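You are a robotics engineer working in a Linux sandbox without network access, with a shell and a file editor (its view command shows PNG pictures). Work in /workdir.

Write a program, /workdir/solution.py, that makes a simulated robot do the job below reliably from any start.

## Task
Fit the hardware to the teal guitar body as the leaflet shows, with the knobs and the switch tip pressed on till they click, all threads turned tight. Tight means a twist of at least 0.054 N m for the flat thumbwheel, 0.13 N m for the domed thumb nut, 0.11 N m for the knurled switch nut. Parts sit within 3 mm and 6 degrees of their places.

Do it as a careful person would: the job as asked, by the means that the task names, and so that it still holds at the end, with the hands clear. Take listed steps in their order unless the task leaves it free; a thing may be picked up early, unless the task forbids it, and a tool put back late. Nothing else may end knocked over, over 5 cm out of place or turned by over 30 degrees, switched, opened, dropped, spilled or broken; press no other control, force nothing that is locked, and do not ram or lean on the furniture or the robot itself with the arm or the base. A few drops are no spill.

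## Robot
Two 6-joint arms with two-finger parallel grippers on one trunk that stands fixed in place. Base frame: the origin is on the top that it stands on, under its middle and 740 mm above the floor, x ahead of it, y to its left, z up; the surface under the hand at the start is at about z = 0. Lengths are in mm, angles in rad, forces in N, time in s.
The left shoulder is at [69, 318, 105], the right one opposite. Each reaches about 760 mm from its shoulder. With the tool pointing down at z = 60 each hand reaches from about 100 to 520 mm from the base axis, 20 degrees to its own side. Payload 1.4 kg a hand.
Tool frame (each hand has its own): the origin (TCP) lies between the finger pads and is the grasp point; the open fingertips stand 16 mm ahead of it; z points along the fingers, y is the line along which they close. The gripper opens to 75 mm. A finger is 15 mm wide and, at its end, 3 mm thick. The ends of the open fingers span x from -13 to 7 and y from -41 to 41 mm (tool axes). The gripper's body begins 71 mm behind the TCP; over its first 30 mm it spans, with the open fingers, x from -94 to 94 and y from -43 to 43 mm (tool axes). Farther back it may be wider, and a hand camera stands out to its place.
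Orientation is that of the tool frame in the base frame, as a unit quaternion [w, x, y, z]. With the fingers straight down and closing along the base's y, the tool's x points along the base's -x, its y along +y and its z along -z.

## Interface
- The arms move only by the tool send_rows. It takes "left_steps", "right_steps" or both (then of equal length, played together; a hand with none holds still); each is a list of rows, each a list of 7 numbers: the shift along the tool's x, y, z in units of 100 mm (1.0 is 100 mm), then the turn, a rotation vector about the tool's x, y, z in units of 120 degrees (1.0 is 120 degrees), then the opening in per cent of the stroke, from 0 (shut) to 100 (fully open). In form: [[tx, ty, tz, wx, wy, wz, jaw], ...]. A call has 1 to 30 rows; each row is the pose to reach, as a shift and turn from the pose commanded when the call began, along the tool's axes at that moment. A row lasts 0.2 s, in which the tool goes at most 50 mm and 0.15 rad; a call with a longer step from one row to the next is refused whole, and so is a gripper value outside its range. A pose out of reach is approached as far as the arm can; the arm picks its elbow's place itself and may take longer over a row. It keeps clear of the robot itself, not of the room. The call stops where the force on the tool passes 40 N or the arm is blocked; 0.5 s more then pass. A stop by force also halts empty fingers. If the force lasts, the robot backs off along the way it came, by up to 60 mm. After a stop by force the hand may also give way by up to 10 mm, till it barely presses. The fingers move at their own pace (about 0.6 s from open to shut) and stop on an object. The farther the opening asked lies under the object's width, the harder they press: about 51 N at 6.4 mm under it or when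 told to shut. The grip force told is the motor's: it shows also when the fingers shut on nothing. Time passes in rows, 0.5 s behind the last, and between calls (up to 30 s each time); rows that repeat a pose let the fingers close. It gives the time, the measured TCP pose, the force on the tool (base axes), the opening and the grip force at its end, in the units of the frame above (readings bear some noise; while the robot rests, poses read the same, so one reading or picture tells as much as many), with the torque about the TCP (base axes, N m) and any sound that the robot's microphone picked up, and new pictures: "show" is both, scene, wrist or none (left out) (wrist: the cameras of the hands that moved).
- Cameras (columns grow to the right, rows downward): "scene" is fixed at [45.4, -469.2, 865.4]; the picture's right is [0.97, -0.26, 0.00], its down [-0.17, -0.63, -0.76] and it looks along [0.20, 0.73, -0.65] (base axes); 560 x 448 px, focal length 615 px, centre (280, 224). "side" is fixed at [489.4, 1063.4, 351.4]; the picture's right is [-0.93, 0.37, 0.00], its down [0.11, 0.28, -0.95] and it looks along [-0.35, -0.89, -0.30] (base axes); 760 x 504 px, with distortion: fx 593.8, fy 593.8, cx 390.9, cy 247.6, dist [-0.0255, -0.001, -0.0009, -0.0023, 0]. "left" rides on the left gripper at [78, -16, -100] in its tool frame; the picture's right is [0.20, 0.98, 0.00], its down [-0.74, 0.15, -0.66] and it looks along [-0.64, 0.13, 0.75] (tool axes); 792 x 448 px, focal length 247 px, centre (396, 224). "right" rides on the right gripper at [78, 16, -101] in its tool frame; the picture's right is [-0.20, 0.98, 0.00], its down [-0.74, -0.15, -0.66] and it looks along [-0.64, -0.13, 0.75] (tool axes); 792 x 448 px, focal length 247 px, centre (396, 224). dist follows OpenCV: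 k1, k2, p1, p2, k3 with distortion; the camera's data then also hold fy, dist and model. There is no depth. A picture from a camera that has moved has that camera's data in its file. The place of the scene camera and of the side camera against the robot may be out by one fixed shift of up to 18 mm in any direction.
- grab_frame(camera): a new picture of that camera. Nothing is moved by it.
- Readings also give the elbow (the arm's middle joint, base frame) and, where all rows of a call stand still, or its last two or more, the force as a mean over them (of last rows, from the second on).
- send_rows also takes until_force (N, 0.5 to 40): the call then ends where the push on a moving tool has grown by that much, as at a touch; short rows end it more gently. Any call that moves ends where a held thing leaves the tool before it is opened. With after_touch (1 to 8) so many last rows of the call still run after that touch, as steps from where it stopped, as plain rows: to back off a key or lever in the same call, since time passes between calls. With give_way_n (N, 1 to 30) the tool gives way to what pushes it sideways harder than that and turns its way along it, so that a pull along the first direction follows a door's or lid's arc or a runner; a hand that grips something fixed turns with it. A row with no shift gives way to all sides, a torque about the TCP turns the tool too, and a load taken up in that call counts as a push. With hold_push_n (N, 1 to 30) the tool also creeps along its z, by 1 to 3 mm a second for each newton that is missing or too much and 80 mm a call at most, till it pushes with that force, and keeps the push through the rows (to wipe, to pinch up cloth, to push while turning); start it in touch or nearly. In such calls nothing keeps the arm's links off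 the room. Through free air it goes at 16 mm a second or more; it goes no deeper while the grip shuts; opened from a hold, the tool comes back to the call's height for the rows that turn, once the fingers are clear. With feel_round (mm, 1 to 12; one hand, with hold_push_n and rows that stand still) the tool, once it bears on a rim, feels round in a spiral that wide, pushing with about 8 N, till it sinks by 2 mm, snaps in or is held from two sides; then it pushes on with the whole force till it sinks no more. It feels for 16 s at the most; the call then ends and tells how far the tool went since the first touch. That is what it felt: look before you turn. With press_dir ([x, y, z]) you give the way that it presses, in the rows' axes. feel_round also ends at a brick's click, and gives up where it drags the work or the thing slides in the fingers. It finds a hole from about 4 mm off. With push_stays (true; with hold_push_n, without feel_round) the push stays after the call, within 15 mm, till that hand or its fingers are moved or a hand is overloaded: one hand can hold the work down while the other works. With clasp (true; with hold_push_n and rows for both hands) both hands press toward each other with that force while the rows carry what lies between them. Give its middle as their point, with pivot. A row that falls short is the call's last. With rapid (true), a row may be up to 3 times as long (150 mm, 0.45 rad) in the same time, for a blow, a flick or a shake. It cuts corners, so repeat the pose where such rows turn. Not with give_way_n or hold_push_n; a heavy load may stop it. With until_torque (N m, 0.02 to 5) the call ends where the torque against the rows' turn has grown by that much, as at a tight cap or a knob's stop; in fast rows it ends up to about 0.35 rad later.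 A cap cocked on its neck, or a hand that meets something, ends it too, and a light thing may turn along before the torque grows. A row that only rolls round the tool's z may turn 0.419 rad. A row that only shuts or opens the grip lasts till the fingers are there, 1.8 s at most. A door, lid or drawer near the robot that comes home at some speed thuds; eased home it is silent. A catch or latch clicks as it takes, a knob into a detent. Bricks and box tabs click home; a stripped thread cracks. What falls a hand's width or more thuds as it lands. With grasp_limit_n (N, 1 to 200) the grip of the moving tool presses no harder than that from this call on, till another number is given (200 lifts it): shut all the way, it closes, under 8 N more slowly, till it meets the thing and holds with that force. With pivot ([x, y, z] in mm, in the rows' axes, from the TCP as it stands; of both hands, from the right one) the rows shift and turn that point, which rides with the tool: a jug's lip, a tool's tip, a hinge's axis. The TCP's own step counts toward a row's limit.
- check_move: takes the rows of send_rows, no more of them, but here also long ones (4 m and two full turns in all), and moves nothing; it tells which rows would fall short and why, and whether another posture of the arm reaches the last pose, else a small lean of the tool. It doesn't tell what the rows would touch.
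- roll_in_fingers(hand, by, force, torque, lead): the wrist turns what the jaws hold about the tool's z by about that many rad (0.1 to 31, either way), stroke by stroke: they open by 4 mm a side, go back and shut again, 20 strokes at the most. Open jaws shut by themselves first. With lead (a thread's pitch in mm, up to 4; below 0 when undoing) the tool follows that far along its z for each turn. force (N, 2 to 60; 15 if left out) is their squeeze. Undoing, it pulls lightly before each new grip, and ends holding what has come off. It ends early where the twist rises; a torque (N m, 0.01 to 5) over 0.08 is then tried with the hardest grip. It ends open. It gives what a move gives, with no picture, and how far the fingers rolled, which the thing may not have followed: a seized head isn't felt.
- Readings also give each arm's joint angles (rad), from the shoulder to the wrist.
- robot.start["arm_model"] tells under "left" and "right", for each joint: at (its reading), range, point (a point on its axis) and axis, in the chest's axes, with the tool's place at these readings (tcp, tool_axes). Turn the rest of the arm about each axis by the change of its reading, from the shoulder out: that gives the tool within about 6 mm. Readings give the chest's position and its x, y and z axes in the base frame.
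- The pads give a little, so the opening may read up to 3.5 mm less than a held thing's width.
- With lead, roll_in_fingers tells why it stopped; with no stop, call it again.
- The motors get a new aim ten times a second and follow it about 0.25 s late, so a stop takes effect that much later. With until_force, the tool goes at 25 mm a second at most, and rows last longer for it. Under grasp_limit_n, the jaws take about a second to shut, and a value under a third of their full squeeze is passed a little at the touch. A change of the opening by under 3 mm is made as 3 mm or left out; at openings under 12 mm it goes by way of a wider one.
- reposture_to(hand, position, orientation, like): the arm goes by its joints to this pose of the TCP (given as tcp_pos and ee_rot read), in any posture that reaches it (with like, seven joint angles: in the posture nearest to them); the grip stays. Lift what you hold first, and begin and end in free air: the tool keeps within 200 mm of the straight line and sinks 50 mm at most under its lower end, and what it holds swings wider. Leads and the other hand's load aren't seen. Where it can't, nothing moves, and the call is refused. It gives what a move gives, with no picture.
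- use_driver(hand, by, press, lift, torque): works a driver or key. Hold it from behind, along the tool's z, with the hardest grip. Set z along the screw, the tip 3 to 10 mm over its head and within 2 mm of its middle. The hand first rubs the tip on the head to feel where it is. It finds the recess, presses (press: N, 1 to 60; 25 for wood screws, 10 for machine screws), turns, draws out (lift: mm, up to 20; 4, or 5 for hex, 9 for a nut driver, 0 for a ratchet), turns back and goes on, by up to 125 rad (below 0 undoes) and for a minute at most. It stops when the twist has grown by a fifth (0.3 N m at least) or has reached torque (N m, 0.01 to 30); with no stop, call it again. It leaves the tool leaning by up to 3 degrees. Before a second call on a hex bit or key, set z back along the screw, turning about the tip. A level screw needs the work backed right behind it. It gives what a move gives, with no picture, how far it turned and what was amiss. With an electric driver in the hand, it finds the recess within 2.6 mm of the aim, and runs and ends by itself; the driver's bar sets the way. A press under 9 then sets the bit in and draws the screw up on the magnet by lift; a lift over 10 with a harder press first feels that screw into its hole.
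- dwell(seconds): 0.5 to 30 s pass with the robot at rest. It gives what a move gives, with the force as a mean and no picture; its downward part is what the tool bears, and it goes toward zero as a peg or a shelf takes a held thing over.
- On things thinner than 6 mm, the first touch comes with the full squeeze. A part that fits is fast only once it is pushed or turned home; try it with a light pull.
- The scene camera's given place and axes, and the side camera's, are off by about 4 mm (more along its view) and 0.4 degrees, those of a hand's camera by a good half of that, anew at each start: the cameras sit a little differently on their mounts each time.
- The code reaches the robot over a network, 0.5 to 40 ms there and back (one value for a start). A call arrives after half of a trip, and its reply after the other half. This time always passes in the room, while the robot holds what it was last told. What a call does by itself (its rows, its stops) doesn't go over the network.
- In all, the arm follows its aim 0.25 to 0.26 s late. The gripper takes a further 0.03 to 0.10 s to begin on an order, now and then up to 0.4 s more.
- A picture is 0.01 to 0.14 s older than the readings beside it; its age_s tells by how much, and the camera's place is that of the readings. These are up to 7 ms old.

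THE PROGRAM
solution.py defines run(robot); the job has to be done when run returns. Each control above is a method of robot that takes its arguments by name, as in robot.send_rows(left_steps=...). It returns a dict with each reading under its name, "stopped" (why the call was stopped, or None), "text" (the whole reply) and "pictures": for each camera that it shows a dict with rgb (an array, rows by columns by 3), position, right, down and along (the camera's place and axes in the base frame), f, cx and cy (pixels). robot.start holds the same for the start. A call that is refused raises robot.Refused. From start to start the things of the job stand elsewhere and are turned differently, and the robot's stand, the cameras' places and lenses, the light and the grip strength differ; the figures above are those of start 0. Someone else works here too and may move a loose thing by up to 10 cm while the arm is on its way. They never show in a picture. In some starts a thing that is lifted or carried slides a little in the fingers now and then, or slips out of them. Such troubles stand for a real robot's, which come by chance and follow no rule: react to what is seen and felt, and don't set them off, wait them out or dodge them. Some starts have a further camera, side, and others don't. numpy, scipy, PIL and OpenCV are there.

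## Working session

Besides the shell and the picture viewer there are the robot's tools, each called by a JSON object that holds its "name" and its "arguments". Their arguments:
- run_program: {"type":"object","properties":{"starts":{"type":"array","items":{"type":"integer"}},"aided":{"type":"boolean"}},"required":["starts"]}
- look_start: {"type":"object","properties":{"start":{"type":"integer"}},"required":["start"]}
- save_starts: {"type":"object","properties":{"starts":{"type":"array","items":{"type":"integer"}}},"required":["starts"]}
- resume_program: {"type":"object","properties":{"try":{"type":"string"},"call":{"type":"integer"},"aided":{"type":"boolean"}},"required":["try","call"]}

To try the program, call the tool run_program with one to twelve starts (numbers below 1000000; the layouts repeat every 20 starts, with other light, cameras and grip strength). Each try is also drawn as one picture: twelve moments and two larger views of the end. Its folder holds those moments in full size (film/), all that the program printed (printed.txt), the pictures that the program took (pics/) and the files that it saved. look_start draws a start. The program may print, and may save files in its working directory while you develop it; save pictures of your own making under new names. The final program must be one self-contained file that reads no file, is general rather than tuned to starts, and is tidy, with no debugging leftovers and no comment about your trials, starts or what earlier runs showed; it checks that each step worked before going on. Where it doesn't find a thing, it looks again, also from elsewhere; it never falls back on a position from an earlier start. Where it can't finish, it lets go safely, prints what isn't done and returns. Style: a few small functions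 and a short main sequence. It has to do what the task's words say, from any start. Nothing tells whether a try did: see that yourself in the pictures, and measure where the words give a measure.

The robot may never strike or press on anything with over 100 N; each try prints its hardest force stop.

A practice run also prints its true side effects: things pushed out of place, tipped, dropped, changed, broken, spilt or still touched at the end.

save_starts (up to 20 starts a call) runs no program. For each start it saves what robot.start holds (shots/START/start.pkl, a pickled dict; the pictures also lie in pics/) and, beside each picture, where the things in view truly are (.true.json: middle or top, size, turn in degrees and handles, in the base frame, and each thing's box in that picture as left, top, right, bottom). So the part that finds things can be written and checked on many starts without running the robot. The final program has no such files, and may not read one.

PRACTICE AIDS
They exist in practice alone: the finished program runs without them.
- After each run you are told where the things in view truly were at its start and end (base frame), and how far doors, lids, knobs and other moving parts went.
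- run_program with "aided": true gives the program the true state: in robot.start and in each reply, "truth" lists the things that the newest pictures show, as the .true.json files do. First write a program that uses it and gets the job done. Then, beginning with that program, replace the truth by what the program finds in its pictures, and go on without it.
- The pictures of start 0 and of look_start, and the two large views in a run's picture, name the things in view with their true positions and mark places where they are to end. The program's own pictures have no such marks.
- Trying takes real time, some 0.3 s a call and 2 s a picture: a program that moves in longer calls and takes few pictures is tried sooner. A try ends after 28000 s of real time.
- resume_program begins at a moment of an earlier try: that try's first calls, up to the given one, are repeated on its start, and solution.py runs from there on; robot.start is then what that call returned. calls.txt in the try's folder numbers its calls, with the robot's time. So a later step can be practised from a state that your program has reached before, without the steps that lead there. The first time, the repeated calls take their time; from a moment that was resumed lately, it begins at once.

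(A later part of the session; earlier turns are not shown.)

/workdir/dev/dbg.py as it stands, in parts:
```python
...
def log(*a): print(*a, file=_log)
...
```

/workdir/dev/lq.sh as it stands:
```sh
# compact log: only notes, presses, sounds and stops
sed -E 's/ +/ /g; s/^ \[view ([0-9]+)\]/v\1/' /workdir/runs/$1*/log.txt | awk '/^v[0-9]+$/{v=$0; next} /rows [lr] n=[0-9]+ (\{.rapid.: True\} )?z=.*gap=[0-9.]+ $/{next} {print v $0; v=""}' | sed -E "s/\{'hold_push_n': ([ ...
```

{"name": "run_program", "arguments": {"starts": [312,313,318,307,314,317,333,332,309,302,315,311]}}

```text
start 312: the program ran to its end; ended at 2853 s after 2937 calls; force stops 0; side effects: none; picture: runs/053_start312/film.png
truly, at the start (base frame, mm): open black pickup middle [150.0, 45.0, 13.0], turned -4.0 degrees; cream pickup ring middle [384.0, 128.0, 4.0], turned -7.0 degrees; covered gold pickup middle [252.0, 134.0, 13.0], turned 1.0 degrees; cream pickup ring middle [463.0, 147.0, 4.0], turned 7.0 degrees; saddle bridge middle [481.0, 265.0, 7.0], turned 27.0 degrees; tailpiece middle [548.0, 297.0, 7.0], turned -10.0 degrees; jack plate middle [384.0, 293.0, 9.0], turned -96.0 degrees; cream switch washer middle [331.0, 233.0, 2.0], turned -94.0 degrees; flat thumbwheel middle [233.0, 321.0, 3.0], turned -100.0 degrees; domed thumb nut middle [157.0, 312.0, 7.0], turned -118.0 degrees; flat thumbwheel middle [115.0, 171.0, 3.0], turned -82.0 degrees; domed thumb nut middle [176.0, 231.0, 7.0], turned -114.0 degrees; black knob middle [335.0, 341.0, 8.0], turned -76.0 degrees; black knob middle [381.0, 222.0, 8.0], turned -95.0 degrees; orange knob middle [271.0, 274.0, 8.0], turned -96.0 degrees; orange knob middle [197.0, 129.0, 8.0], turned -79.0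 degrees
truly, at the end (base frame, mm): open black pickup middle [345.0, -212.0, 42.0], turned -90.0 degrees; cream pickup ring middle [346.0, -136.0, 47.0], turned -90.0 degrees; covered gold pickup middle [346.0, -135.0, 42.0], turned 90.0 degrees; cream pickup ring middle [346.0, -212.0, 47.0], turned 90.0 degrees; saddle bridge middle [345.0, -89.0, 58.0], turned -90.0 degrees; tailpiece middle [346.0, -47.0, 50.0], turned -90.0 degrees; jack plate middle [267.0, -166.0, 40.0], turned -91.0 degrees; cream switch washer middle [417.0, -225.0, 45.0], turned -149.0 degrees; flat thumbwheel middle [308.0, -89.0, 48.0], turned -5.0 degrees; domed thumb nut middle [141.0, -40.0, 7.0], turned -106.0 degrees; flat thumbwheel middle [382.0, -89.0, 48.0], turned 80.0 degrees; domed thumb nut middle [304.0, -47.0, 63.0], turned -148.0 degrees; black knob middle [335.0, 341.0, 8.0], turned -76.0 degrees; black knob middle [381.0, 222.0, 8.0], turned -95.0 degrees; orange knob middle [271.0, 274.0, 8.0], turned -96.0 degrees; orange knob middle [196.0, 131.0, 8.0], turned -79.0 degrees
Stopped because the domed nut does not go on. Not fitted: domed nut, orange knob, orange knob, black knob, black knob

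start 313: the program ran to its end; ended at 1604 s after 2671 calls; force stops 0; side effects: none; picture: runs/053_start313/film.png
truly, at the start (base frame, mm): open black pickup middle [148.0, 227.0, 13.0], turned 12.0 degrees; cream pickup ring middle [377.0, 322.0, 4.0], turned -11.0 degrees; covered gold pickup middle [261.0, 321.0, 13.0], turned 0.0 degrees; cream pickup ring middle [474.0, 318.0, 4.0], turned -1.0 degrees; saddle bridge middle [476.0, 449.0, 7.0], turned -19.0 degrees; tailpiece middle [591.0, 473.0, 7.0], turned 10.0 degrees; jack plate middle [369.0, 520.0, 9.0], turned -85.0 degrees; cream switch washer middle [301.0, 425.0, 2.0], turned -92.0 degrees; flat thumbwheel middle [147.0, 397.0, 3.0], turned -101.0 degrees; domed thumb nut middle [261.0, 511.0, 7.0], turned -60.0 degrees; flat thumbwheel middle [178.0, 471.0, 3.0], turned -75.0 degrees; domed thumb nut middle [313.0, 367.0, 7.0], turned -75.0 degrees; black knob middle [423.0, 522.0, 8.0], turned -119.0 degrees; black knob middle [310.0, 503.0, 8.0], turned -104.0 degrees; orange knob middle [171.0, 319.0, 8.0], turned -87.0 degrees; orange knob middle [240.0, 419.0, 8.0], turned -100.0 degrees
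truly, at the end (base frame, mm): open black pickup middle [344.0, -10.0, 42.0], turned -90.0 degrees; cream pickup ring middle [344.0, 65.0, 47.0], turned -90.0 degrees; covered gold pickup middle [344.0, 66.0, 42.0], turned -90.0 degrees; cream pickup ring middle [343.0, -9.0, 47.0], turned 90.0 degrees; saddle bridge middle [345.0, 112.0, 58.0], turned -89.0 degrees; tailpiece middle [344.0, 154.0, 50.0], turned 90.0 degrees; jack plate middle [267.0, 33.0, 40.0], turned 89.0 degrees; cream switch washer middle [416.0, -24.0, 45.0], turned 95.0 degrees; flat thumbwheel middle [308.0, 111.0, 48.0], turned 60.0 degrees; domed thumb nut middle [304.0, 153.0, 63.0], turned -118.0 degrees; flat thumbwheel middle [382.0, 111.0, 48.0], turned 122.0 degrees; domed thumb nut middle [386.0, 153.0, 63.0], turned -103.0 degrees; black knob middle [263.0, 187.0, 52.0], turned 160.0 degrees; black knob middle [229.0, 149.0, 52.0], turned 142.0 degrees; orange knob middle [235.0, 91.0, 52.0], turned 82.0 degrees; orange knob middle [265.0, 123.0, 52.0], turned 89.0 degrees

start 318: the program ran to its end; ended at 1617 s after 1268 calls; force stops 0; side effects: none; picture: runs/053_start318/film.png
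truly, at the start (base frame, mm): open black pickup middle [153.0, 98.0, 13.0], turned -22.0 degrees; cream pickup ring middle [364.0, 135.0, 4.0], turned -12.0 degrees; covered gold pickup middle [274.0, 125.0, 13.0], turned 14.0 degrees; cream pickup ring middle [467.0, 132.0, 4.0], turned 5.0 degrees; saddle bridge middle [475.0, 293.0, 7.0], turned 24.0 degrees; tailpiece middle [555.0, 258.0, 7.0], turned -27.0 degrees; jack plate middle [399.0, 295.0, 9.0], turned -92.0 degrees; cream switch washer middle [333.0, 230.0, 2.0], turned -80.0 degrees; flat thumbwheel middle [262.0, 297.0, 3.0], turned -99.0 degrees; domed thumb nut middle [160.0, 304.0, 7.0], turned -86.0 degrees; flat thumbwheel middle [209.0, 277.0, 3.0], turned -100.0 degrees; domed thumb nut middle [156.0, 167.0, 7.0], turned -87.0 degrees; black knob middle [291.0, 344.0, 8.0], turned -76.0 degrees; black knob middle [331.0, 282.0, 8.0], turned -102.0 degrees; orange knob middle [89.0, 158.0, 8.0], turned -108.0 degrees; orange knob middle [234.0, 214.0, 8.0], turned -63.0 degrees
truly, at the end (base frame, mm): open black pickup middle [345.0, -211.0, 42.0], turned -90.0 degrees; cream pickup ring middle [344.0, -136.0, 47.0], turned -90.0 degrees; covered gold pickup middle [345.0, -136.0, 42.0], turned -90.0 degrees; cream pickup ring middle [345.0, -212.0, 47.0], turned -90.0 degrees; saddle bridge middle [346.0, -89.0, 58.0], turned -90.0 degrees; tailpiece middle [345.0, -48.0, 50.0], turned 90.0 degrees; jack plate middle [267.0, -167.0, 40.0], turned -91.0 degrees; cream switch washer middle [418.0, -225.0, 45.0], turned 160.0 degrees; flat thumbwheel middle [382.0, -89.0, 48.0], turned -10.0 degrees; domed thumb nut middle [304.0, -47.0, 64.0], turned 46.0 degrees; flat thumbwheel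 middle [308.0, -89.0, 48.0], turned 140.0 degrees; domed thumb nut middle [386.0, -47.0, 63.0], turned -59.0 degrees; black knob middle [229.0, -51.0, 52.0], turned 80.0 degrees; black knob middle [263.0, -13.0, 52.0], turned 102.0 degrees; orange knob middle [265.0, -77.0, 52.0], turned 131.0 degrees; orange knob middle [235.0, -109.0, 52.0], turned 149.0 degrees

start 307: the program ran to its end; ended at 2191 s after 1706 calls; force stops 0; side effects: none; picture: runs/053_start307/film.png
truly, at the start (base frame, mm): open black pickup middle [119.0, 60.0, 13.0], turned -32.0 degrees; cream pickup ring middle [383.0, 137.0, 4.0], turned 7.0 degrees; covered gold pickup middle [255.0, 149.0, 13.0], turned -24.0 degrees; cream pickup ring middle [462.0, 114.0, 4.0], turned 2.0 degrees; saddle bridge middle [482.0, 302.0, 7.0], turned -30.0 degrees; tailpiece middle [569.0, 272.0, 7.0], turned 11.0 degrees; jack plate middle [390.0, 272.0, 9.0], turned -87.0 degrees; cream switch washer middle [328.0, 217.0, 2.0], turned -90.0 degrees; flat thumbwheel middle [253.0, 331.0, 3.0], turned -107.0 degrees; domed thumb nut middle [168.0, 255.0, 7.0], turned -61.0 degrees; flat thumbwheel middle [202.0, 299.0, 3.0], turned -114.0 degrees; domed thumb nut middle [325.0, 159.0, 7.0], turned -80.0 degrees; black knob middle [248.0, 282.0, 8.0], turned -88.0 degrees; black knob middle [313.0, 270.0, 8.0], turned -74.0 degrees; orange knob middle [84.0, 152.0, 8.0], turned -88.0 degrees; orange knob middle [218.0, 227.0, 8.0], turned -96.0 degrees
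truly, at the end (base frame, mm): open black pickup middle [345.0, -212.0, 42.0], turned -90.0 degrees; cream pickup ring middle [344.0, -137.0, 47.0], turned -90.0 degrees; covered gold pickup middle [344.0, -136.0, 42.0], turned 90.0 degrees; cream pickup ring middle [344.0, -212.0, 47.0], turned -90.0 degrees; saddle bridge middle [344.0, -89.0, 58.0], turned 90.0 degrees; tailpiece middle [344.0, -48.0, 50.0], turned -91.0 degrees; jack plate middle [266.0, -167.0, 40.0], turned -90.0 degrees; cream switch washer middle [417.0, -226.0, 45.0], turned 8.0 degrees; flat thumbwheel middle [382.0, -89.0, 48.0], turned 134.0 degrees; domed thumb nut middle [304.0, -47.0, 63.0], turned -100.0 degrees; flat thumbwheel middle [308.0, -89.0, 48.0], turned -110.0 degrees; domed thumb nut middle [386.0, -47.0, 63.0], turned 6.0 degrees; black knob middle [229.0, -51.0, 52.0], turned 116.0 degrees; black knob middle [263.0, -13.0, 52.0], turned -24.0 degrees; orange knob middle [265.0, -77.0, 52.0], turned 166.0 degrees; orange knob middle [235.0, -109.0, 52.0], turned -28.0 degrees

start 314: the program ran to its end; ended at 1550 s after 1231 calls; force stops 0; side effects: none; picture: runs/053_start314/film.png
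truly, at the start (base frame, mm): open black pickup middle [125.0, 68.0, 13.0], turned -8.0 degrees; cream pickup ring middle [377.0, 118.0, 4.0], turned 5.0 degrees; covered gold pickup middle [230.0, 135.0, 13.0], turned -18.0 degrees; cream pickup ring middle [451.0, 132.0, 4.0], turned 2.0 degrees; saddle bridge middle [499.0, 271.0, 7.0], turned 5.0 degrees; tailpiece middle [598.0, 269.0, 7.0], turned -5.0 degrees; jack plate middle [431.0, 321.0, 9.0], turned -65.0 degrees; cream switch washer middle [293.0, 205.0, 2.0], turned -87.0 degrees; flat thumbwheel middle [262.0, 267.0, 3.0], turned -88.0 degrees; domed thumb nut middle [358.0, 323.0, 7.0], turned -91.0 degrees; flat thumbwheel middle [214.0, 316.0, 3.0], turned -59.0 degrees; domed thumb nut middle [311.0, 143.0, 7.0], turned -121.0 degrees; black knob middle [264.0, 312.0, 8.0], turned -80.0 degrees; black knob middle [339.0, 270.0, 8.0], turned -53.0 degrees; orange knob middle [115.0, 153.0, 8.0], turned -57.0 degrees; orange knob middle [169.0, 227.0, 8.0], turned -77.0 degrees
truly, at the end (base frame, mm): open black pickup middle [345.0, -211.0, 42.0], turned -90.0 degrees; cream pickup ring middle [346.0, -135.0, 47.0], turned -90.0 degrees; covered gold pickup middle [346.0, -135.0, 42.0], turned -90.0 degrees; cream pickup ring middle [345.0, -211.0, 47.0], turned 90.0 degrees; saddle bridge middle [346.0, -89.0, 58.0], turned -90.0 degrees; tailpiece middle [345.0, -47.0, 50.0], turned 90.0 degrees; jack plate middle [267.0, -167.0, 40.0], turned -91.0 degrees; cream switch washer middle [417.0, -225.0, 45.0], turned -22.0 degrees; flat thumbwheel middle [308.0, -89.0, 48.0], turned 10.0 degrees; domed thumb nut middle [305.0, -47.0, 63.0], turned -111.0 degrees; flat thumbwheel middle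 [382.0, -89.0, 48.0], turned -22.0 degrees; domed thumb nut middle [387.0, -47.0, 63.0], turned -30.0 degrees; black knob middle [230.0, -51.0, 52.0], turned -57.0 degrees; black knob middle [264.0, -13.0, 52.0], turned 161.0 degrees; orange knob middle [265.0, -77.0, 52.0], turned -172.0 degrees; orange knob middle [235.0, -109.0, 52.0], turned -40.0 degrees

start 317: the program ran to its end; ended at 2129 s after 1651 calls; force stops 0; side effects: none; picture: runs/053_start317/film.png
truly, at the start (base frame, mm): open black pickup middle [128.0, 97.0, 13.0], turned -5.0 degrees; cream pickup ring middle [309.0, 99.0, 4.0], turned 4.0 degrees; covered gold pickup middle [230.0, 125.0, 13.0], turned -8.0 degrees; cream pickup ring middle [447.0, 155.0, 4.0], turned -16.0 degrees; saddle bridge middle [434.0, 275.0, 7.0], turned 1.0 degrees; tailpiece middle [490.0, 293.0, 7.0], turned -9.0 degrees; jack plate middle [377.0, 310.0, 9.0], turned -85.0 degrees; cream switch washer middle [348.0, 228.0, 2.0], turned -90.0 degrees; flat thumbwheel middle [244.0, 313.0, 3.0], turned -93.0 degrees; domed thumb nut middle [173.0, 260.0, 7.0], turned -83.0 degrees; flat thumbwheel middle [223.0, 271.0, 3.0], turned -107.0 degrees; domed thumb nut middle [180.0, 297.0, 7.0], turned -88.0 degrees; black knob middle [312.0, 333.0, 8.0], turned -86.0 degrees; black knob middle [329.0, 283.0, 8.0], turned -83.0 degrees; orange knob middle [140.0, 212.0, 8.0], turned -93.0 degrees; orange knob middle [201.0, 213.0, 8.0], turned -106.0 degrees
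truly, at the end (base frame, mm): open black pickup middle [345.0, -211.0, 42.0], turned -90.0 degrees; cream pickup ring middle [345.0, -135.0, 47.0], turned 90.0 degrees; covered gold pickup middle [345.0, -135.0, 42.0], turned 91.0 degrees; cream pickup ring middle [345.0, -211.0, 47.0], turned 90.0 degrees; saddle bridge middle [344.0, -89.0, 58.0], turned -90.0 degrees; tailpiece middle [345.0, -48.0, 50.0], turned -90.0 degrees; jack plate middle [267.0, -167.0, 40.0], turned -91.0 degrees; cream switch washer middle [417.0, -224.0, 45.0], turned -5.0 degrees; flat thumbwheel middle [382.0, -89.0, 48.0], turned 60.0 degrees; domed thumb nut middle [355.0, -48.0, 64.0], turned 58.0 degrees; flat thumbwheel middle [308.0, -89.0, 48.0], turned -81.0 degrees; domed thumb nut middle [304.0, -47.0, 63.0], turned 167.0 degrees; black knob middle [312.0, 333.0, 8.0], turned -86.0 degrees; black knob middle [329.0, 283.0, 8.0], turned -83.0 degrees; orange knob middle [140.0, 212.0, 8.0], turned -93.0 degrees; orange knob middle [201.0, 213.0, 8.0], turned -106.0 degrees
Stopped because the domed nut is no longer where it was. Not fitted: domed nut, orange knob, orange knob, black knob, black knob

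start 333: the program ran to its end; ended at 1682 s after 3069 calls; force stops 0; side effects: none; picture: runs/053_start333/film.png
truly, at the start (base frame, mm): open black pickup middle [148.0, 227.0, 13.0], turned 12.0 degrees; cream pickup ring middle [377.0, 322.0, 4.0], turned -11.0 degrees; covered gold pickup middle [261.0, 321.0, 13.0], turned 0.0 degrees; cream pickup ring middle [474.0, 318.0, 4.0], turned -1.0 degrees; saddle bridge middle [476.0, 449.0, 7.0], turned -19.0 degrees; tailpiece middle [591.0, 473.0, 7.0], turned 10.0 degrees; jack plate middle [369.0, 520.0, 9.0], turned -85.0 degrees; cream switch washer middle [301.0, 425.0, 2.0], turned -92.0 degrees; flat thumbwheel middle [147.0, 397.0, 3.0], turned -101.0 degrees; domed thumb nut middle [261.0, 511.0, 7.0], turned -60.0 degrees; flat thumbwheel middle [178.0, 471.0, 3.0], turned -75.0 degrees; domed thumb nut middle [313.0, 367.0, 7.0], turned -75.0 degrees; black knob middle [423.0, 522.0, 8.0], turned -119.0 degrees; black knob middle [310.0, 503.0, 8.0], turned -104.0 degrees; orange knob middle [171.0, 319.0, 8.0], turned -87.0 degrees; orange knob middle [240.0, 419.0, 8.0], turned -100.0 degrees
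truly, at the end (base frame, mm): open black pickup middle [345.0, -10.0, 42.0], turned -90.0 degrees; cream pickup ring middle [344.0, 66.0, 47.0], turned -91.0 degrees; covered gold pickup middle [345.0, 66.0, 42.0], turned -90.0 degrees; cream pickup ring middle [346.0, -10.0, 47.0], turned 90.0 degrees; saddle bridge middle [345.0, 112.0, 58.0], turned -90.0 degrees; tailpiece middle [344.0, 154.0, 50.0], turned 90.0 degrees; jack plate middle [267.0, 33.0, 40.0], turned 89.0 degrees; cream switch washer middle [417.0, -24.0, 45.0], turned -34.0 degrees; flat thumbwheel middle [308.0, 111.0, 48.0], turned 146.0 degrees; domed thumb nut middle [304.0, 153.0, 63.0], turned -128.0 degrees; flat thumbwheel middle [382.0, 111.0, 48.0], turned -41.0 degrees; domed thumb nut middle [386.0, 153.0, 63.0], turned -92.0 degrees; black knob middle [263.0, 187.0, 52.0], turned -170.0 degrees; black knob middle [229.0, 149.0, 52.0], turned -122.0 degrees; orange knob middle [235.0, 91.0, 52.0], turned -86.0 degrees; orange knob middle [265.0, 123.0, 52.0], turned -69.0 degrees

start 332: the program ran to its end; ended at 1547 s after 1256 calls; force stops 0; side effects: none; picture: runs/053_start332/film.png
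truly, at the start (base frame, mm): open black pickup middle [150.0, 45.0, 13.0], turned -4.0 degrees; cream pickup ring middle [384.0, 128.0, 4.0], turned -7.0 degrees; covered gold pickup middle [252.0, 134.0, 13.0], turned 1.0 degrees; cream pickup ring middle [463.0, 147.0, 4.0], turned 7.0 degrees; saddle bridge middle [481.0, 265.0, 7.0], turned 27.0 degrees; tailpiece middle [548.0, 297.0, 7.0], turned -10.0 degrees; jack plate middle [384.0, 293.0, 9.0], turned -96.0 degrees; cream switch washer middle [331.0, 233.0, 2.0], turned -94.0 degrees; flat thumbwheel middle [233.0, 321.0, 3.0], turned -100.0 degrees; domed thumb nut middle [157.0, 312.0, 7.0], turned -118.0 degrees; flat thumbwheel middle [115.0, 171.0, 3.0], turned -82.0 degrees; domed thumb nut middle [176.0, 231.0, 7.0], turned -114.0 degrees; black knob middle [335.0, 341.0, 8.0], turned -76.0 degrees; black knob middle [381.0, 222.0, 8.0], turned -95.0 degrees; orange knob middle [271.0, 274.0, 8.0], turned -96.0 degrees; orange knob middle [197.0, 129.0, 8.0], turned -79.0 degrees
truly, at the end (base frame, mm): open black pickup middle [345.0, -210.0, 42.0], turned -90.0 degrees; cream pickup ring middle [346.0, -135.0, 47.0], turned 90.0 degrees; covered gold pickup middle [345.0, -135.0, 42.0], turned 90.0 degrees; cream pickup ring middle [346.0, -211.0, 47.0], turned -90.0 degrees; saddle bridge middle [345.0, -88.0, 58.0], turned -90.0 degrees; tailpiece middle [345.0, -46.0, 50.0], turned -90.0 degrees; jack plate middle [267.0, -168.0, 40.0], turned 89.0 degrees; cream switch washer middle [417.0, -225.0, 45.0], turned -53.0 degrees; flat thumbwheel middle [308.0, -89.0, 48.0], turned 142.0 degrees; domed thumb nut middle [304.0, -47.0, 63.0], turned -170.0 degrees; flat thumbwheel middle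 [382.0, -89.0, 48.0], turned 78.0 degrees; domed thumb nut middle [386.0, -47.0, 63.0], turned -110.0 degrees; black knob middle [263.0, -13.0, 52.0], turned 113.0 degrees; black knob middle [229.0, -51.0, 52.0], turned 109.0 degrees; orange knob middle [235.0, -109.0, 52.0], turned -50.0 degrees; orange knob middle [265.0, -77.0, 52.0], turned 174.0 degrees

start 309: the program ran to its end; ended at 1665 s after 1263 calls; force stops 0; side effects: none; picture: runs/053_start309/film.png
truly, at the start (base frame, mm): open black pickup middle [149.0, 83.0, 13.0], turned -11.0 degrees; cream pickup ring middle [379.0, 99.0, 4.0], turned 4.0 degrees; covered gold pickup middle [280.0, 122.0, 13.0], turned -31.0 degrees; cream pickup ring middle [456.0, 161.0, 4.0], turned 3.0 degrees; saddle bridge middle [520.0, 275.0, 7.0], turned 0.0 degrees; tailpiece middle [463.0, 274.0, 7.0], turned 1.0 degrees; jack plate middle [391.0, 293.0, 9.0], turned -83.0 degrees; cream switch washer middle [334.0, 228.0, 2.0], turned -85.0 degrees; flat thumbwheel middle [280.0, 283.0, 3.0], turned -116.0 degrees; domed thumb nut middle [174.0, 315.0, 7.0], turned -70.0 degrees; flat thumbwheel middle [137.0, 228.0, 3.0], turned -94.0 degrees; domed thumb nut middle [211.0, 169.0, 7.0], turned -122.0 degrees; black knob middle [285.0, 342.0, 8.0], turned -77.0 degrees; black knob middle [385.0, 223.0, 8.0], turned -110.0 degrees; orange knob middle [216.0, 249.0, 8.0], turned -109.0 degrees; orange knob middle [274.0, 205.0, 8.0], turned -91.0 degrees
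truly, at the end (base frame, mm): open black pickup middle [344.0, -211.0, 42.0], turned -90.0 degrees; cream pickup ring middle [345.0, -136.0, 47.0], turned -90.0 degrees; covered gold pickup middle [345.0, -135.0, 42.0], turned -90.0 degrees; cream pickup ring middle [345.0, -211.0, 47.0], turned -90.0 degrees; saddle bridge middle [345.0, -88.0, 58.0], turned -90.0 degrees; tailpiece middle [346.0, -48.0, 50.0], turned -90.0 degrees; jack plate middle [267.0, -167.0, 40.0], turned -91.0 degrees; cream switch washer middle [417.0, -225.0, 45.0], turned 159.0 degrees; flat thumbwheel middle [308.0, -89.0, 48.0], turned -64.0 degrees; domed thumb nut middle [304.0, -47.0, 63.0], turned 165.0 degrees; flat thumbwheel middle [382.0, -89.0, 48.0], turned 164.0 degrees; domed thumb nut middle [386.0, -47.0, 63.0], turned -57.0 degrees; black knob middle [229.0, -51.0, 52.0], turned 87.0 degrees; black knob middle [263.0, -13.0, 52.0], turned 110.0 degrees; orange knob middle [235.0, -109.0, 52.0], turned 74.0 degrees; orange knob middle [265.0, -77.0, 52.0], turned -155.0 degrees

start 302: the program ran to its end; ended at 1683 s after 1465 calls; force stops 0; side effects: none; picture: runs/053_start302/film.png
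truly, at the start (base frame, mm): open black pickup middle [107.0, 16.0, 13.0], turned 7.0 degrees; cream pickup ring middle [360.0, 103.0, 4.0], turned 8.0 degrees; covered gold pickup middle [171.0, 132.0, 13.0], turned 35.0 degrees; cream pickup ring middle [467.0, 128.0, 4.0], turned 1.0 degrees; saddle bridge middle [428.0, 312.0, 7.0], turned -10.0 degrees; tailpiece middle [489.0, 291.0, 7.0], turned 19.0 degrees; jack plate middle [369.0, 322.0, 9.0], turned -94.0 degrees; cream switch washer middle [249.0, 95.0, 2.0], turned -99.0 degrees; flat thumbwheel middle [256.0, 293.0, 3.0], turned -124.0 degrees; domed thumb nut middle [173.0, 299.0, 7.0], turned -105.0 degrees; flat thumbwheel middle [128.0, 264.0, 3.0], turned -80.0 degrees; domed thumb nut middle [269.0, 152.0, 7.0], turned -103.0 degrees; black knob middle [378.0, 225.0, 8.0], turned -60.0 degrees; black knob middle [304.0, 303.0, 8.0], turned -90.0 degrees; orange knob middle [125.0, 217.0, 8.0], turned -110.0 degrees; orange knob middle [235.0, 237.0, 8.0], turned -86.0 degrees
truly, at the end (base frame, mm): open black pickup middle [345.0, -211.0, 42.0], turned -90.0 degrees; cream pickup ring middle [346.0, -135.0, 47.0], turned -90.0 degrees; covered gold pickup middle [345.0, -135.0, 42.0], turned -90.0 degrees; cream pickup ring middle [345.0, -210.0, 47.0], turned -90.0 degrees; saddle bridge middle [346.0, -88.0, 58.0], turned 90.0 degrees; tailpiece middle [345.0, -47.0, 50.0], turned -90.0 degrees; jack plate middle [267.0, -167.0, 40.0], turned 90.0 degrees; cream switch washer middle [417.0, -224.0, 45.0], turned 109.0 degrees; flat thumbwheel middle [308.0, -89.0, 48.0], turned -67.0 degrees; domed thumb nut middle [304.0, -47.0, 63.0], turned 161.0 degrees; flat thumbwheel middle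 [382.0, -89.0, 48.0], turned 19.0 degrees; domed thumb nut middle [386.0, -47.0, 63.0], turned 121.0 degrees; black knob middle [263.0, -13.0, 52.0], turned 159.0 degrees; black knob middle [229.0, -51.0, 52.0], turned 77.0 degrees; orange knob middle [265.0, -77.0, 52.0], turned 95.0 degrees; orange knob middle [235.0, -109.0, 52.0], turned 110.0 degrees

start 315: the program ran to its end; ended at 1438 s after 1736 calls; force stops 0; side effects: none; picture: runs/053_start315/film.png
truly, at the start (base frame, mm): open black pickup middle [216.0, 445.0, 13.0], turned -5.0 degrees; cream pickup ring middle [380.0, 416.0, 4.0], turned -1.0 degrees; covered gold pickup middle [311.0, 434.0, 13.0], turned 8.0 degrees; cream pickup ring middle [459.0, 418.0, 4.0], turned -17.0 degrees; saddle bridge middle [422.0, 577.0, 7.0], turned 8.0 degrees; tailpiece middle [483.0, 598.0, 7.0], turned 28.0 degrees; jack plate middle [377.0, 621.0, 9.0], turned -90.0 degrees; cream switch washer middle [290.0, 536.0, 2.0], turned -86.0 degrees; flat thumbwheel middle [150.0, 646.0, 3.0], turned -87.0 degrees; domed thumb nut middle [274.0, 629.0, 7.0], turned -90.0 degrees; flat thumbwheel middle [272.0, 586.0, 3.0], turned -79.0 degrees; domed thumb nut middle [160.0, 566.0, 7.0], turned -104.0 degrees; black knob middle [376.0, 558.0, 8.0], turned -112.0 degrees; black knob middle [321.0, 591.0, 8.0], turned -115.0 degrees; orange knob middle [114.0, 424.0, 8.0], turned -118.0 degrees; orange knob middle [242.0, 527.0, 8.0], turned -108.0 degrees
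truly, at the end (base frame, mm): open black pickup middle [346.0, 88.0, 42.0], turned -90.0 degrees; cream pickup ring middle [346.0, 88.0, 47.0], turned -90.0 degrees; covered gold pickup middle [345.0, 164.0, 42.0], turned -90.0 degrees; cream pickup ring middle [345.0, 165.0, 47.0], turned -90.0 degrees; saddle bridge middle [346.0, 212.0, 58.0], turned -90.0 degrees; tailpiece middle [346.0, 254.0, 50.0], turned -91.0 degrees; jack plate middle [268.0, 133.0, 40.0], turned -91.0 degrees; cream switch washer middle [417.0, 76.0, 45.0], turned -18.0 degrees; flat thumbwheel middle [382.0, 211.0, 48.0], turned -65.0 degrees; domed thumb nut middle [304.0, 253.0, 63.0], turned -113.0 degrees; flat thumbwheel middle [308.0, 211.0, 48.0], turned -70.0 degrees; domed thumb nut middle [386.0, 253.0, 63.0], turned 165.0 degrees; black knob middle [229.0, 249.0, 52.0], turned -167.0 degrees; black knob middle [263.0, 287.0, 52.0], turned -166.0 degrees; orange knob middle [265.0, 223.0, 52.0], turned 124.0 degrees; orange knob middle [235.0, 191.0, 52.0], turned 162.0 degrees

start 311: the program ran to its end; ended at 1414 s after 1176 calls; force stops 0; side effects: none; picture: runs/053_start311/film.png
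truly, at the start (base frame, mm): open black pickup middle [213.0, 333.0, 13.0], turned 26.0 degrees; cream pickup ring middle [377.0, 315.0, 4.0], turned -13.0 degrees; covered gold pickup middle [297.0, 314.0, 13.0], turned 6.0 degrees; cream pickup ring middle [466.0, 359.0, 4.0], turned 4.0 degrees; saddle bridge middle [479.0, 500.0, 7.0], turned -24.0 degrees; tailpiece middle [543.0, 452.0, 7.0], turned -6.0 degrees; jack plate middle [392.0, 505.0, 9.0], turned -75.0 degrees; cream switch washer middle [347.0, 434.0, 2.0], turned -85.0 degrees; flat thumbwheel middle [169.0, 519.0, 3.0], turned -117.0 degrees; domed thumb nut middle [272.0, 524.0, 7.0], turned -111.0 degrees; flat thumbwheel middle [231.0, 464.0, 3.0], turned -73.0 degrees; domed thumb nut middle [174.0, 439.0, 7.0], turned -95.0 degrees; black knob middle [272.0, 485.0, 8.0], turned -88.0 degrees; black knob middle [320.0, 504.0, 8.0], turned -113.0 degrees; orange knob middle [114.0, 403.0, 8.0], turned -106.0 degrees; orange knob middle [280.0, 434.0, 8.0], turned -102.0 degrees
truly, at the end (base frame, mm): open black pickup middle [346.0, -12.0, 42.0], turned 90.0 degrees; cream pickup ring middle [346.0, 64.0, 47.0], turned -90.0 degrees; covered gold pickup middle [346.0, 64.0, 42.0], turned -90.0 degrees; cream pickup ring middle [346.0, -13.0, 47.0], turned -90.0 degrees; saddle bridge middle [346.0, 110.0, 58.0], turned -90.0 degrees; tailpiece middle [346.0, 152.0, 50.0], turned 90.0 degrees; jack plate middle [268.0, 33.0, 40.0], turned -91.0 degrees; cream switch washer middle [417.0, -24.0, 45.0], turned -11.0 degrees; flat thumbwheel middle [308.0, 111.0, 48.0], turned -110.0 degrees; domed thumb nut middle [386.0, 153.0, 63.0], turned 116.0 degrees; flat thumbwheel middle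 [382.0, 111.0, 48.0], turned -54.0 degrees; domed thumb nut middle [304.0, 153.0, 63.0], turned -153.0 degrees; black knob middle [229.0, 149.0, 52.0], turned 169.0 degrees; black knob middle [263.0, 187.0, 52.0], turned 154.0 degrees; orange knob middle [265.0, 123.0, 52.0], turned -86.0 degrees; orange knob middle [235.0, 91.0, 52.0], turned -100.0 degrees
```

```bash
cd /workdir/dev; for s in 312 317 307; do echo == $s; bash sm.sh 053_start$s | grep -E "dome|\[" | cut -c1-2600; done
```

```text
== 312
535:839 12 domed nut l0 moved12,-2 noland noland noland noland v193 dropped [] [555 the fingers do not get round the domed nut] l0 . noland noland noland noland v203 dropped [(180, 142.0, 319.0, -3.0, 0.69), (0, 142.0, 313.0, -3.0, 0.59), (0, 140.0, 320.0, -2.0 [578 the fingers do not get round the domed nut] l0 v209 dropped [(180, 142.0, 320.0, -3.0, 0.6), (0, 140.0, 321.0, -2.0, 0.56), (0, 160.0, 237.0, -3.0, [584 the domed nut is no longer where it was] l0 v215 dropped [(0, 161.0, 237.0, -3.0, 0.66), (180, 142.0, 320.0, -2.0, 0.62), (0, 143.0, 313.0, -3.0 [590 the domed nut is no longer where it was] l0 moved7,-12 noland noland noland noland v225 dropped [(0, 147.0, 322.0, -3.0, 0.52)] [611 the fingers do not get round the domed nut] l0 . noland noland noland noland v235 dropped [(180, 142.0, 320.0, -3.0, 0.65), (0, 161.0, 237.0, -3.0, 0.61), (0, 143.0, 313.0, -3.0 [634 the fingers do not get round the domed nut] l0 . moved10,-5 v246 dropped [(180, 273.0, 129.0, 3.0, 0.8), (180, 272.0, 129.0, 3.0, 0.79), (180, 273.0, 130.0, 3.0 . v254 dropped [(0, 168.0, 230.0, 5.0, 0.82), (0, 167.0, 232.0, 5.0, 0.82), (180, 297.0, 140.0, 4.0, 0 . AT(0.4 -0.2 20.5) pull(19.77>19.81) tight@2058 sits 0.83@15.7 
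746:1646 13 domed nut r0 . v301 dropped [(180, 299.0, 140.0, 5.0, 0.77), (180, 298.0, 140.0, 5.0, 0.77), (180, 298.0, 140.0, 5. . v311 dropped [(180, 297.0, 140.0, 5.0, 0.84), (180, 297.0, 141.0, 5.0, 0.83), (180, 298.0, 142.0, 5. [781 the fingers do not get round the domed nut] r0 . v319 dropped [(0, 295.0, 153.0, 5.0, 0.61), (0, 294.0, 154.0, 5.0, 0.58), (0, 297.0, 154.0, 5.0, 0.5 . . [808 the domed nut slid in the fingers] r0 . [825 the domed nut slid in the fingers] r0 . AT(0.2 0.4 23.5) AT(-0.5 -0.4 23.5) AT(1.3 -0.7 23.5) AT(-0.3 1.0 23.6) AT(-0.2 -1.0 23.4) AT(0.5 0.8 23.5) AT(-1.1 1.2 23.5) AT(-1.8 0.5 23.4) AT(2.5 2.4 23.6) AT(-1.0 -1.0 23.4) AT(3.0 0.4 23.6) AT(1.4 -1.2 23.4) [934 the domed nut does not go on] r0 . AT(-0.2 0.3 23.4) AT(0.8 0.6 23.4) AT(0.8 -1.0 23.4) [973 the domed nut slid in the fingers] r0 . AT(-1.1 -0.0 23.5) AT(0.3 -0.0 23.4) AT(0.8 0.6 23.5) AT(0.1 -0.4 23.4) AT(0.1 1.3 23.4) AT(0.4 -2.5 23.4) AT(-0.8 -1.4 23.4) AT(1.2 -0.7 23.4) AT(-1.2 1.9 23.4) AT(-1.9 0.1 23.4) AT(2.1 1.2 23.4) AT(2.6 -0.8 23.4) [1082 the domed nut does not go on] r0 . AT(0.7 0.4 23.4) AT(0.8 0.4 23.4) AT(-0.4 -0.5 23.4) AT(-0.8 1.1 23.4) AT(1.3 -0.7 23.3) AT(-0.1 -0.2 23.4) AT(-1.1 -0.3 23.3) [1155 the domed nut slid in the fingers] r0 . AT(0.4 -0.5 23.4) AT(1.0 0.8 23.4) AT(-0.5 -0.3 23.4) AT(0.0 1.6 23.4) AT(-1.5 1.1 23.3) AT(0.6 -1.0 23.3) AT(-1.2 0.1 23.3) AT(-1.9 -2.6 23.2) AT(2.4 0.0 23.3) AT(-0.6 -1.9 23.2) AT(-0.4 0.1 23.2) AT(1.1 -1.6 23.2) [1264 the domed nut does not go on] r0 . AT(0.2 0.3 23.4) AT(0.9 0.0 23.5) AT(0.8 -0.1 23.5) AT(0.6 -0.2 23.5) AT(-0.1 1.0 23.4) AT(-1.1 -1.0 23.4) AT(-1.3 0.5 23.4) AT(0.6 -0.4 23.5) AT(0.9 -1.8 23.4) AT(1.6 1.5 23.5) AT(-0.8 -1.5 23.3) AT(-0.6 2.1 23.4) [1373 the domed nut does not go on] r0 . AT(-0.5 1.2 23.5) AT(0.6 0.5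 23.6) AT(0.6 0.8 23.6) AT(-1.2 -0.2 23.4) AT(0.7 -0.9 23.6) [1434 the domed nut slid in the fingers] r0 . AT(0.8 0.2 23.4) AT(0.5 0.5 23.4) AT(0.7 -1.1 23.4) AT(-0.1 0.0 23.4) AT(-0.8 -0.3 23.4) AT(-0.7 1.8 23.5) AT(-0.7 -0.1 23.4) AT(-0.8 -1.1 23.4) AT(1.8 0.9 23.4) AT(-2.2 1.9 23.4) AT(-2.7 0.2 23.4) AT(3.1 -0.5 23.5) [1543 the domed nut does not go on] r0 . AT(-0.4 0.0 23.4) AT(0.8 -0.3 23.4) AT(0.7 0.4 23.4) AT(-0.4 -1.2 23.3) AT(0.8 0.7 23.4) AT(-1.2 1.1 23.3) AT(-1.2 0.4 23.3) AT(0.7 -1.8 23.3) AT(1.3 1.9 23.5) AT(-1.6 -0.6 23.3) AT(2.6 0.0 23.4) AT(1.2 3.5 23.4) [1652 the domed nut does not go on]
== 317
126:212 2 black pickup r0 . [137 the right hand stopped in row 10 (right hand): the held thin] v69 dropped [(0, 302.0, -7.0, 44.0, 0.84), (0, 302.0, -8.0, 44.0, 0.84), (0, 300.0, -6.0, 43.0, 0.84 r0 . [150 the right hand stopped in row 9 (right hand): the held thing] v77 dropped [(0, 372.0, -179.0, 44.0, 0.86), (0, 372.0, -180.0, 44.0, 0.86), (0, 371.0, -178.0, 43.0 r0 . . AT(1.7 -0.5 -6.8) sits 0.89@-11.6 
588:967 12 domed nut r0 . . AT(0.4 0.7 20.1) pull(19.6>19.63) tight@2063 sits 0.71@15.3 
668:1083 13 domed nut r12.0 . . AT(1.0 -1.1 21.9) pull(21.86>22.54) [703 the domed nut came off] r12.0 sits 0.16@15.1 sits 0.07@14.3 sits 0.25@14.6 v246 dropped [] [716 the domed nut is not on its place] r12.0 v271 dropped [] [736 the domed nut is no longer where it was] r12.0 v296 dropped [] [748 the domed nut is no longer where it was] r12.0 v302 dropped [] [752 the domed nut is no longer where it was] r12.0 v327 dropped [] [765 the domed nut is no longer where it was] r12.0 v352 dropped [] [779 the domed nut is no longer where it was] r12.0 v358 dropped [] [783 the domed nut is no longer where it was] r12.0 moved-11,-3 v384 dropped [] [796 the domed nut is no longer where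 it was] r12.0 v409 dropped [] [810 the domed nut is no longer where it was] r12.0 v415 dropped [] [814 the domed nut is no longer where it was] r12.0 v440 dropped [] [829 the domed nut is no longer where it was]
== 307
140:231 3 washer r0 . v70 dropped [(0, 335.0, 218.0, 1.0, 0.95), (0, 335.0, 220.0, 1.0, 0.95), (0, 333.0, 219.0, 1.0, 0.95 [149 the fingers missed the washer] r0 . . v79 dropped [(0, 145.0, 5.0, 5.0, 0.96), (0, 144.0, 5.0, 5.0, 0.95), (0, 147.0, 4.0, 5.0, 0.95), (0, [164 the fingers missed the washer] r0 . AT(-0.8 0.3 5.2) sits 0.84@-0.1 
370:633 8 switch nut r0 . v147 dropped [(0, 100.0, -59.0, 5.0, 0.96), (0, 99.0, -58.0, 5.0, 0.96), (0, 99.0, -59.0, 5.0, 0.96) [381 the switch nut is no longer where it was] r0 . AT(0.1 -0.0 9.4) pull(9.49>9.51) tight@2074 sits 0.88@5.0 
552:922 12 domed nut r0 . . AT(0.2 0.1 20.2) pull(19.48>19.57) tight@2071 sits 0.76@15.1 
637:1048 13 domed nut r12.0 . . AT(-0.7 -1.1 21.9) pull(21.68>21.84) [672 the domed nut came off] r12.0 sits 0.11@14.3 sits 0.13@15.1 sits 0.21@14.1 v239 dropped [(90, 405.0, -92.0, 44.0, 0.52)] [684 the domed nut is not on its place] r12.0 . v247 dropped [(90, 156.0, 14.0, 1.0, 0.54), (90, 151.0, 17.0, 1.0, 0.51)] [694 the domed nut is no longer where it was] r12.0 v253 dropped [] [698 the domed nut is no longer where it was] r12.0 v278 dropped [(90, 152.0, 21.0, 6.0, 0.65), (90, 151.0, 19.0, 6.0, 0.64), (90, 154.0, 18.0, 6.0, 0.6 [710 the domed nut is no longer where it was] r12.0 v284 dropped [] [714 the domed nut is no longer where it was] r12.0 v290 dropped [] [718 the domed nut is no longer where it was] r12.0 v315 dropped [(90, 150.0, 20.0, 6.0, 0.63), (90, 155.0, 19.0, 6.0, 0.53)] [732 the domed nut is no longer where it was] r12.0 . moved4,-18 v325 dropped [(0, 303.0, 147.0, 3.0, 0.86), (0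, 304.0, 146.0, 3.0, 0.86), (0, 305.0, 147.0, 3.0, 0.8 . . AT(0.4 -0.2 20.3) pull(19.91>19.84) tight@2081 sits 0.85@15.0 
```

```bash
cd /workdir/dev; for s in 317 307; do n=$(grep -n "CHECKPOINT.*13 domed nut held" ../runs/053_start$s/log.txt | head -1 | cut -d: -f1); sed -n "$((n+12)),$((n+50))p" ../runs/053_start$s/log.txt | cut -c1-170; echo; done; python3 - <<'P'
import re,glob,numpy as np
for name in('domed nut','switch nut'):
  rows=[]
  for f in sorted(glob.glob('../runs/0[45]*/log.txt')):
    if '312' in f: continue
    for seg in open(f).read().split('CHECKPOINT')[1:]:
        if name+' held' not in seg.split('\n')[0]: continue
        parts=seg.split('    AT ')[1:]
        for i,p in enumerate(parts):
            x=[float(t) for t in re.findall(r'-?\d+\.?\d*',p.split('\n')[0])]
            m=re.search(r'pull \[(.*?)\] \[(.*?)\]',p)
            b,a=(float(m[1].split()[2]),float(m[2].split()[2])) if m else (np.nan,np.nan)
            rows.append((x[4],b,a-b,'tight' if 'turned' in p and 'came off' not in p else 'off' if 'came off' in p else 'miss'))
  print(name)
  ok=np.array([r[:3] for r in rows if r[3]=='tight']);print(len(ok),'ok: AT',np.percentile(ok[:,0],[0,5,50,95,100]).round(2),'before',np.percentile(ok[:,1],[0,5,50,95,100]).round(2),'rise',np.percentile(ok[:,2],[0,5,50,95,100]).round(2))
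  print([(r[0],r[1],round(r[2],1),r[3]) for r in rows if r[3]!='tight'])
P
```

```text
    held [-2.53 -0.12 -0.84] [ -2.67  -0.11  -0.81  19.07   0.03 178.72] like 0.73 sup 0.85
  #1134 t=1450.2 rows r n=4  z=87.0 Fz=1.8 gap=16.5 
  [view 234]
    body [ 352.43 -131.72   43.75    0.28    0.37    0.69] edges 238 sup 0.77
    held [-2.53 -0.12 -0.84] [ -2.6   -0.09  -0.82  19.07   0.03 178.72] like 0.71 sup 0.86
  #1136 t=1451.5 rows r n=3  z=83.1 Fz=0.5 gap=16.5 
    off [-1.06  0.37 -0.63 -0.15  0.2   0.06]
  #1137 t=1452.8 rows r n=4 {'hold_push_n': 4} z=81.1 Fz=2.5 gap=16.5 
  [view 235]
    body [ 352.37 -131.65   44.15   -0.      0.18    0.62] edges 234 sup 0.71
    AT [0. 0.] [ 1.04 -1.15 21.95]
  #1139 t=1456.6 rows r n=15 {'hold_push_n': 3} z=80.9 Fz=3.8 gap=16.5 
  [view 236]
    body [ 353.38 -131.69   43.62   -0.12   -0.01    0.78] edges 195 sup 0.83
  #1141 t=1458.0 rows r n=4  z=82.4 Fz=-2.1 gap=16.5 
  [view 237]
    body [ 353.21 -131.63   44.17   -0.07   -0.14    0.86] edges 194 sup 0.81
    pull [-3.79 -1.35 21.86] [-1.55 -0.01 22.54]
  #1143 t=1459.2 rows r n=1  z=82.6 Fz=-0.2 gap=29.5 
  #1144 t=1462.1 rows r n=12 {'rapid': True} z=78.4 Fz=-1.0 gap=29.5 
  [view 238]
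    body [ 351.5  -131.49   44.46   -0.2     0.29    1.13] edges 183 sup 0.88
    off [-1.8   0.63  1.79]
  #1146 t=1463.3 rows r n=2  z=77.3 Fz=1.4 gap=29.5 
    off [-1.84  0.03  0.5 ]
  #1147 t=1464.2 rows r n=1  z=75.8 Fz=0.8 gap=5.1 
  #1148 t=1465.1 rows r n=1  z=75.8 Fz=0.7 gap=27.1 
  #1149 t=1465.9 rows r n=1  z=101.5 Fz=-2.1 gap=27.1 
TROUBLE the domed nut came off
    arm right 12.0
  cpu 0.7
  #1150 t=1467.4 rows r n=1  z=125.7 Fz=-1.2 gap=27.1 
  #1151 t=1468.2 rows r n=1  z=119.3 Fz=1.3 gap=27.1 
  [view 239]
    body [ 351.7  -130.67   43.99    0.05    0.38    1.  ] edges 190 sup 0.84
    sits [[ 0.16  0.12  0.04 -0.02 -0.07]
 [15.1  16.27 17.72 22.27 23.76]]
  #1153 t=1470.6 rows r n=8  z=127.2 Fz=-2.7 gap=27.1 
  [view 240]

    held [-1.15  0.06 -1.14] [ -1.17   0.11  -1.14  19.37   0.1  178.28] like 0.68 sup 0.91
  #1096 t=1438.2 rows r n=4  z=88.7 Fz=-0.4 gap=16.8 
  [view 227]
    body [ 349.63 -134.68   44.93    0.23    0.04   -0.21] edges 241 sup 0.74
    held [-1.15  0.06 -1.14] [ -1.1    0.09  -1.15  19.37   0.1  178.28] like 0.66 sup 0.91
  #1098 t=1439.5 rows r n=3  z=84.0 Fz=0.0 gap=16.8 
    off [-0.25  0.88 -1.29  0.15  0.46  0.02]
  #1099 t=1440.8 rows r n=4 {'hold_push_n': 4} z=82.4 Fz=3.1 gap=16.8 
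  [view 228]
    body [ 349.58 -133.78   44.85    0.23    0.03   -0.14] edges 245 sup 0.71
    AT [0. 0.] [-0.74 -1.06 21.85]
  #1101 t=1444.5 rows r n=15 {'hold_push_n': 3} z=81.6 Fz=4.7 gap=16.8 
  [view 229]
    body [ 349.65 -133.85   44.15    0.17   -0.06    0.13] edges 179 sup 0.78
  #1103 t=1446.0 rows r n=4  z=82.4 Fz=-0.5 gap=16.8 
  [view 230]
    body [ 349.68 -133.51   44.92    0.18   -0.15    0.29] edges 179 sup 0.77
    pull [ 3.53  0.95 21.68] [ 0.08 -1.42 21.84]
  #1105 t=1447.2 rows r n=1  z=82.4 Fz=0.6 gap=28.8 
  #1106 t=1450.2 rows r n=12 {'rapid': True} z=79.2 Fz=-2.0 gap=28.8 
  [view 231]
    body [ 348.54 -134.52   44.58    0.05    0.34    0.27] edges 174 sup 0.82
    off [ 0.99 -1.47  1.44]
  #1108 t=1451.5 rows r n=2  z=78.3 Fz=-1.0 gap=28.8 
    off [-0.64  0.65  1.07]
  #1109 t=1452.5 rows r n=1  z=78.6 Fz=0.8 gap=5.0 
  #1110 t=1453.5 rows r n=1  z=78.5 Fz=0.4 gap=27.1 
  #1111 t=1454.3 rows r n=1  z=103.9 Fz=0.9 gap=27.1 
TROUBLE the domed nut came off
    arm right 12.0
  #1112 t=1455.7 rows r n=1  z=126.4 Fz=1.9 gap=27.1 
  #1113 t=1456.5 rows r n=1  z=122.8 Fz=3.0 gap=27.1 
  [view 232]
    body [ 348.56 -133.77   44.4     0.2     0.35    0.21] edges 194 sup 0.85
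    sits [[ 0.11  0.02 -0.06  0.01  0.01]
 [14.31 16.19 19.72 22.85 23.5 ]]
  #1115 t=1459.2 rows r n=9  z=126.3 Fz=-3.5 gap=27.1 
  [view 233]
    body [ 349.7  -134.43   44.57    0.17   -0.07   -0.04] edges 211 sup 0.66

domed nut
77 ok: AT [19.62 20.   20.58 21.16 22.8 ] before [19.24 19.39 19.91 20.47 20.81] rise [-0.09 -0.03  0.04  0.13  0.16]
[(22.36, 22.0, 0.2, 'off'), (22.45, 22.1, 5.7, 'miss'), (22.61, 22.46, 4.2, 'miss'), (21.85, 21.68, 0.2, 'off'), (21.95, 21.86, 0.7, 'off')]
switch nut
40 ok: AT [ 9.16  9.33 10.   10.5  10.85] before [ 7.73  8.81  9.79 10.62 10.78] rise [-0.59 -0.14  0.04  0.22  0.62]
[(10.57, 9.99, 0.0, 'off')]
```

```bash
cd /workdir/dev; n=$(grep -n "CHECKPOINT.*12 domed nut" ../runs/053_start312/log.txt | head -1 | cut -d: -f1); sed -n "$((n)),$((n+62))p" ../runs/053_start312/log.txt | cut -c1-230; awk '/CHECKPOINT/{exit} /^[a-z]/{print}' ../runs/053_start312/log.txt | grep -E "dome|body"| cut -c1-70
```

```text
CHECKPOINT 839 12 domed nut 
    arm left 0
  #840 t=1050.5 rows l n=1  z=126.0 Fz=0.5 gap=31.8 
  #841 t=1051.3 rows r n=1  z=125.1 Fz=0.1 gap=19.9 
  #842 t=1055.2 rows r n=15  z=125.8 Fz=1.0 gap=19.9 
  #848 t=1057.7 rows l n=8  z=123.4 Fz=1.6 gap=31.8 
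  #849 t=1059.8 rows l n=8  z=46.3 Fz=0.0 gap=31.8 
  [view 184]
    spot [170.58 234.32  -2.29  -0.01  -0.01 151.28] score 0.75 moved [11.81 -1.95] 0
  #851 t=1060.9 rows l n=2  z=34.4 Fz=0.8 gap=31.8 
  #852 t=1061.8 rows l n=2  z=25.4 Fz=-0.2 gap=31.8 
  #853 t=1062.7 rows l n=2  z=17.7 Fz=5.9 gap=31.8 
  #854 t=1064.3 rows l n=5 {'hold_push_n': 3} z=17.7 Fz=3.1 gap=31.8 
  #855 t=1065.8 rows l n=5 {'hold_push_n': 3} z=17.6 Fz=7.7 gap=31.8 
  [view 185]
    part [170.22 234.06  -2.61   0.    -0.   151.37] like 0.53
    landed False [ 0.28 -0.08]
  #857 t=1066.7 rows l n=1  z=39.6 Fz=-0.9 gap=31.8 
  #858 t=1067.5 rows l n=1  z=36.6 Fz=0.6 gap=31.8 
  #859 t=1068.5 rows l n=2  z=23.9 Fz=1.0 gap=31.8 
  #860 t=1069.4 rows l n=2  z=17.3 Fz=4.9 gap=31.8 
  #861 t=1070.9 rows l n=5 {'hold_push_n': 3} z=17.3 Fz=6.0 gap=31.8 
  #862 t=1072.4 rows l n=5 {'hold_push_n': 3} z=17.4 Fz=4.8 gap=31.8 
  [view 186]
    part [169.82 234.18  -2.61   0.    -0.   151.37] like 0.58
    landed False [ 0.7  -0.29]
  #864 t=1073.3 rows l n=1  z=39.4 Fz=-1.7 gap=31.8 
  #865 t=1074.0 rows l n=1  z=36.6 Fz=1.2 gap=31.8 
  #866 t=1075.0 rows l n=2  z=25.1 Fz=1.1 gap=31.8 
  #867 t=1075.9 rows l n=2  z=17.6 Fz=5.6 gap=31.8 
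  #868 t=1077.4 rows l n=5 {'hold_push_n': 3} z=17.7 Fz=4.4 gap=32.2 
  #869 t=1079.0 rows l n=5 {'hold_push_n': 3} z=17.6 Fz=5.2 gap=31.8 
  [view 187]
    part [169.29 233.64  -2.61   0.     0.   151.37] like 0.55
    landed False [-0.96  0.31]
  #871 t=1079.8 rows l n=1  z=39.7 Fz=-1.4 gap=31.8 
  #872 t=1080.6 rows l n=1  z=36.2 Fz=2.2 gap=31.8 
  #873 t=1081.5 rows l n=2  z=24.6 Fz=1.3 gap=31.8 
  #874 t=1082.5 rows l n=2  z=17.9 Fz=4.0 gap=31.8 
  #875 t=1084.0 rows l n=5 {'hold_push_n': 3} z=17.9 Fz=3.7 gap=31.8 
  #876 t=1085.5 rows l n=5 {'hold_push_n': 3} z=18.0 Fz=4.9 gap=31.8 
  [view 188]
    part [170.35 233.87  -2.61   0.     0.   151.37] like 0.61
    landed False [-1.02 -0.39]
  #878 t=1086.4 rows l n=1  z=39.2 Fz=-2.3 gap=31.8 
  #879 t=1087.1 rows l n=1  z=39.1 Fz=-0.4 gap=31.8 
  #880 t=1088.4 rows l n=3  z=125.9 Fz=0.5 gap=31.8 
  #881 t=1089.6 rows l n=1  z=125.8 Fz=-0.4 gap=74.5 
  #882 t=1091.2 rows l n=5  z=122.2 Fz=0.4 gap=74.5 
  [view 189]
  #884 t=1094.1 rows l n=11  z=126.1 Fz=1.7 gap=74.5 
  [view 190]
  #886 t=1097.0 rows l n=11  z=122.8 Fz=-0.6 gap=74.5 
  [view 191]
  #888 t=1099.9 rows l n=11  z=125.3 Fz=1.6 gap=74.5 
  [view 192]
  #890 t=1102.9 rows l n=11  z=122.5 Fz=0.5 gap=74.5 
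  [view 193]
    dropped []
TROUBLE the fingers do not get round the domed nut
    arm left 0
  cpu 3.4
  #892 t=1107.4 rows l n=1  z=122.6 Fz=-0.5 gap=31.8 
body [ 335.2  -135.97   43.57    0.      0.      0.11]
domed nut [158.76 236.27  -0.04   0.     0.   151.37] 0.90131419889843
domed nut [144.51 318.77   0.41   0.     0.    42.4 ] 0.85839417757077
```

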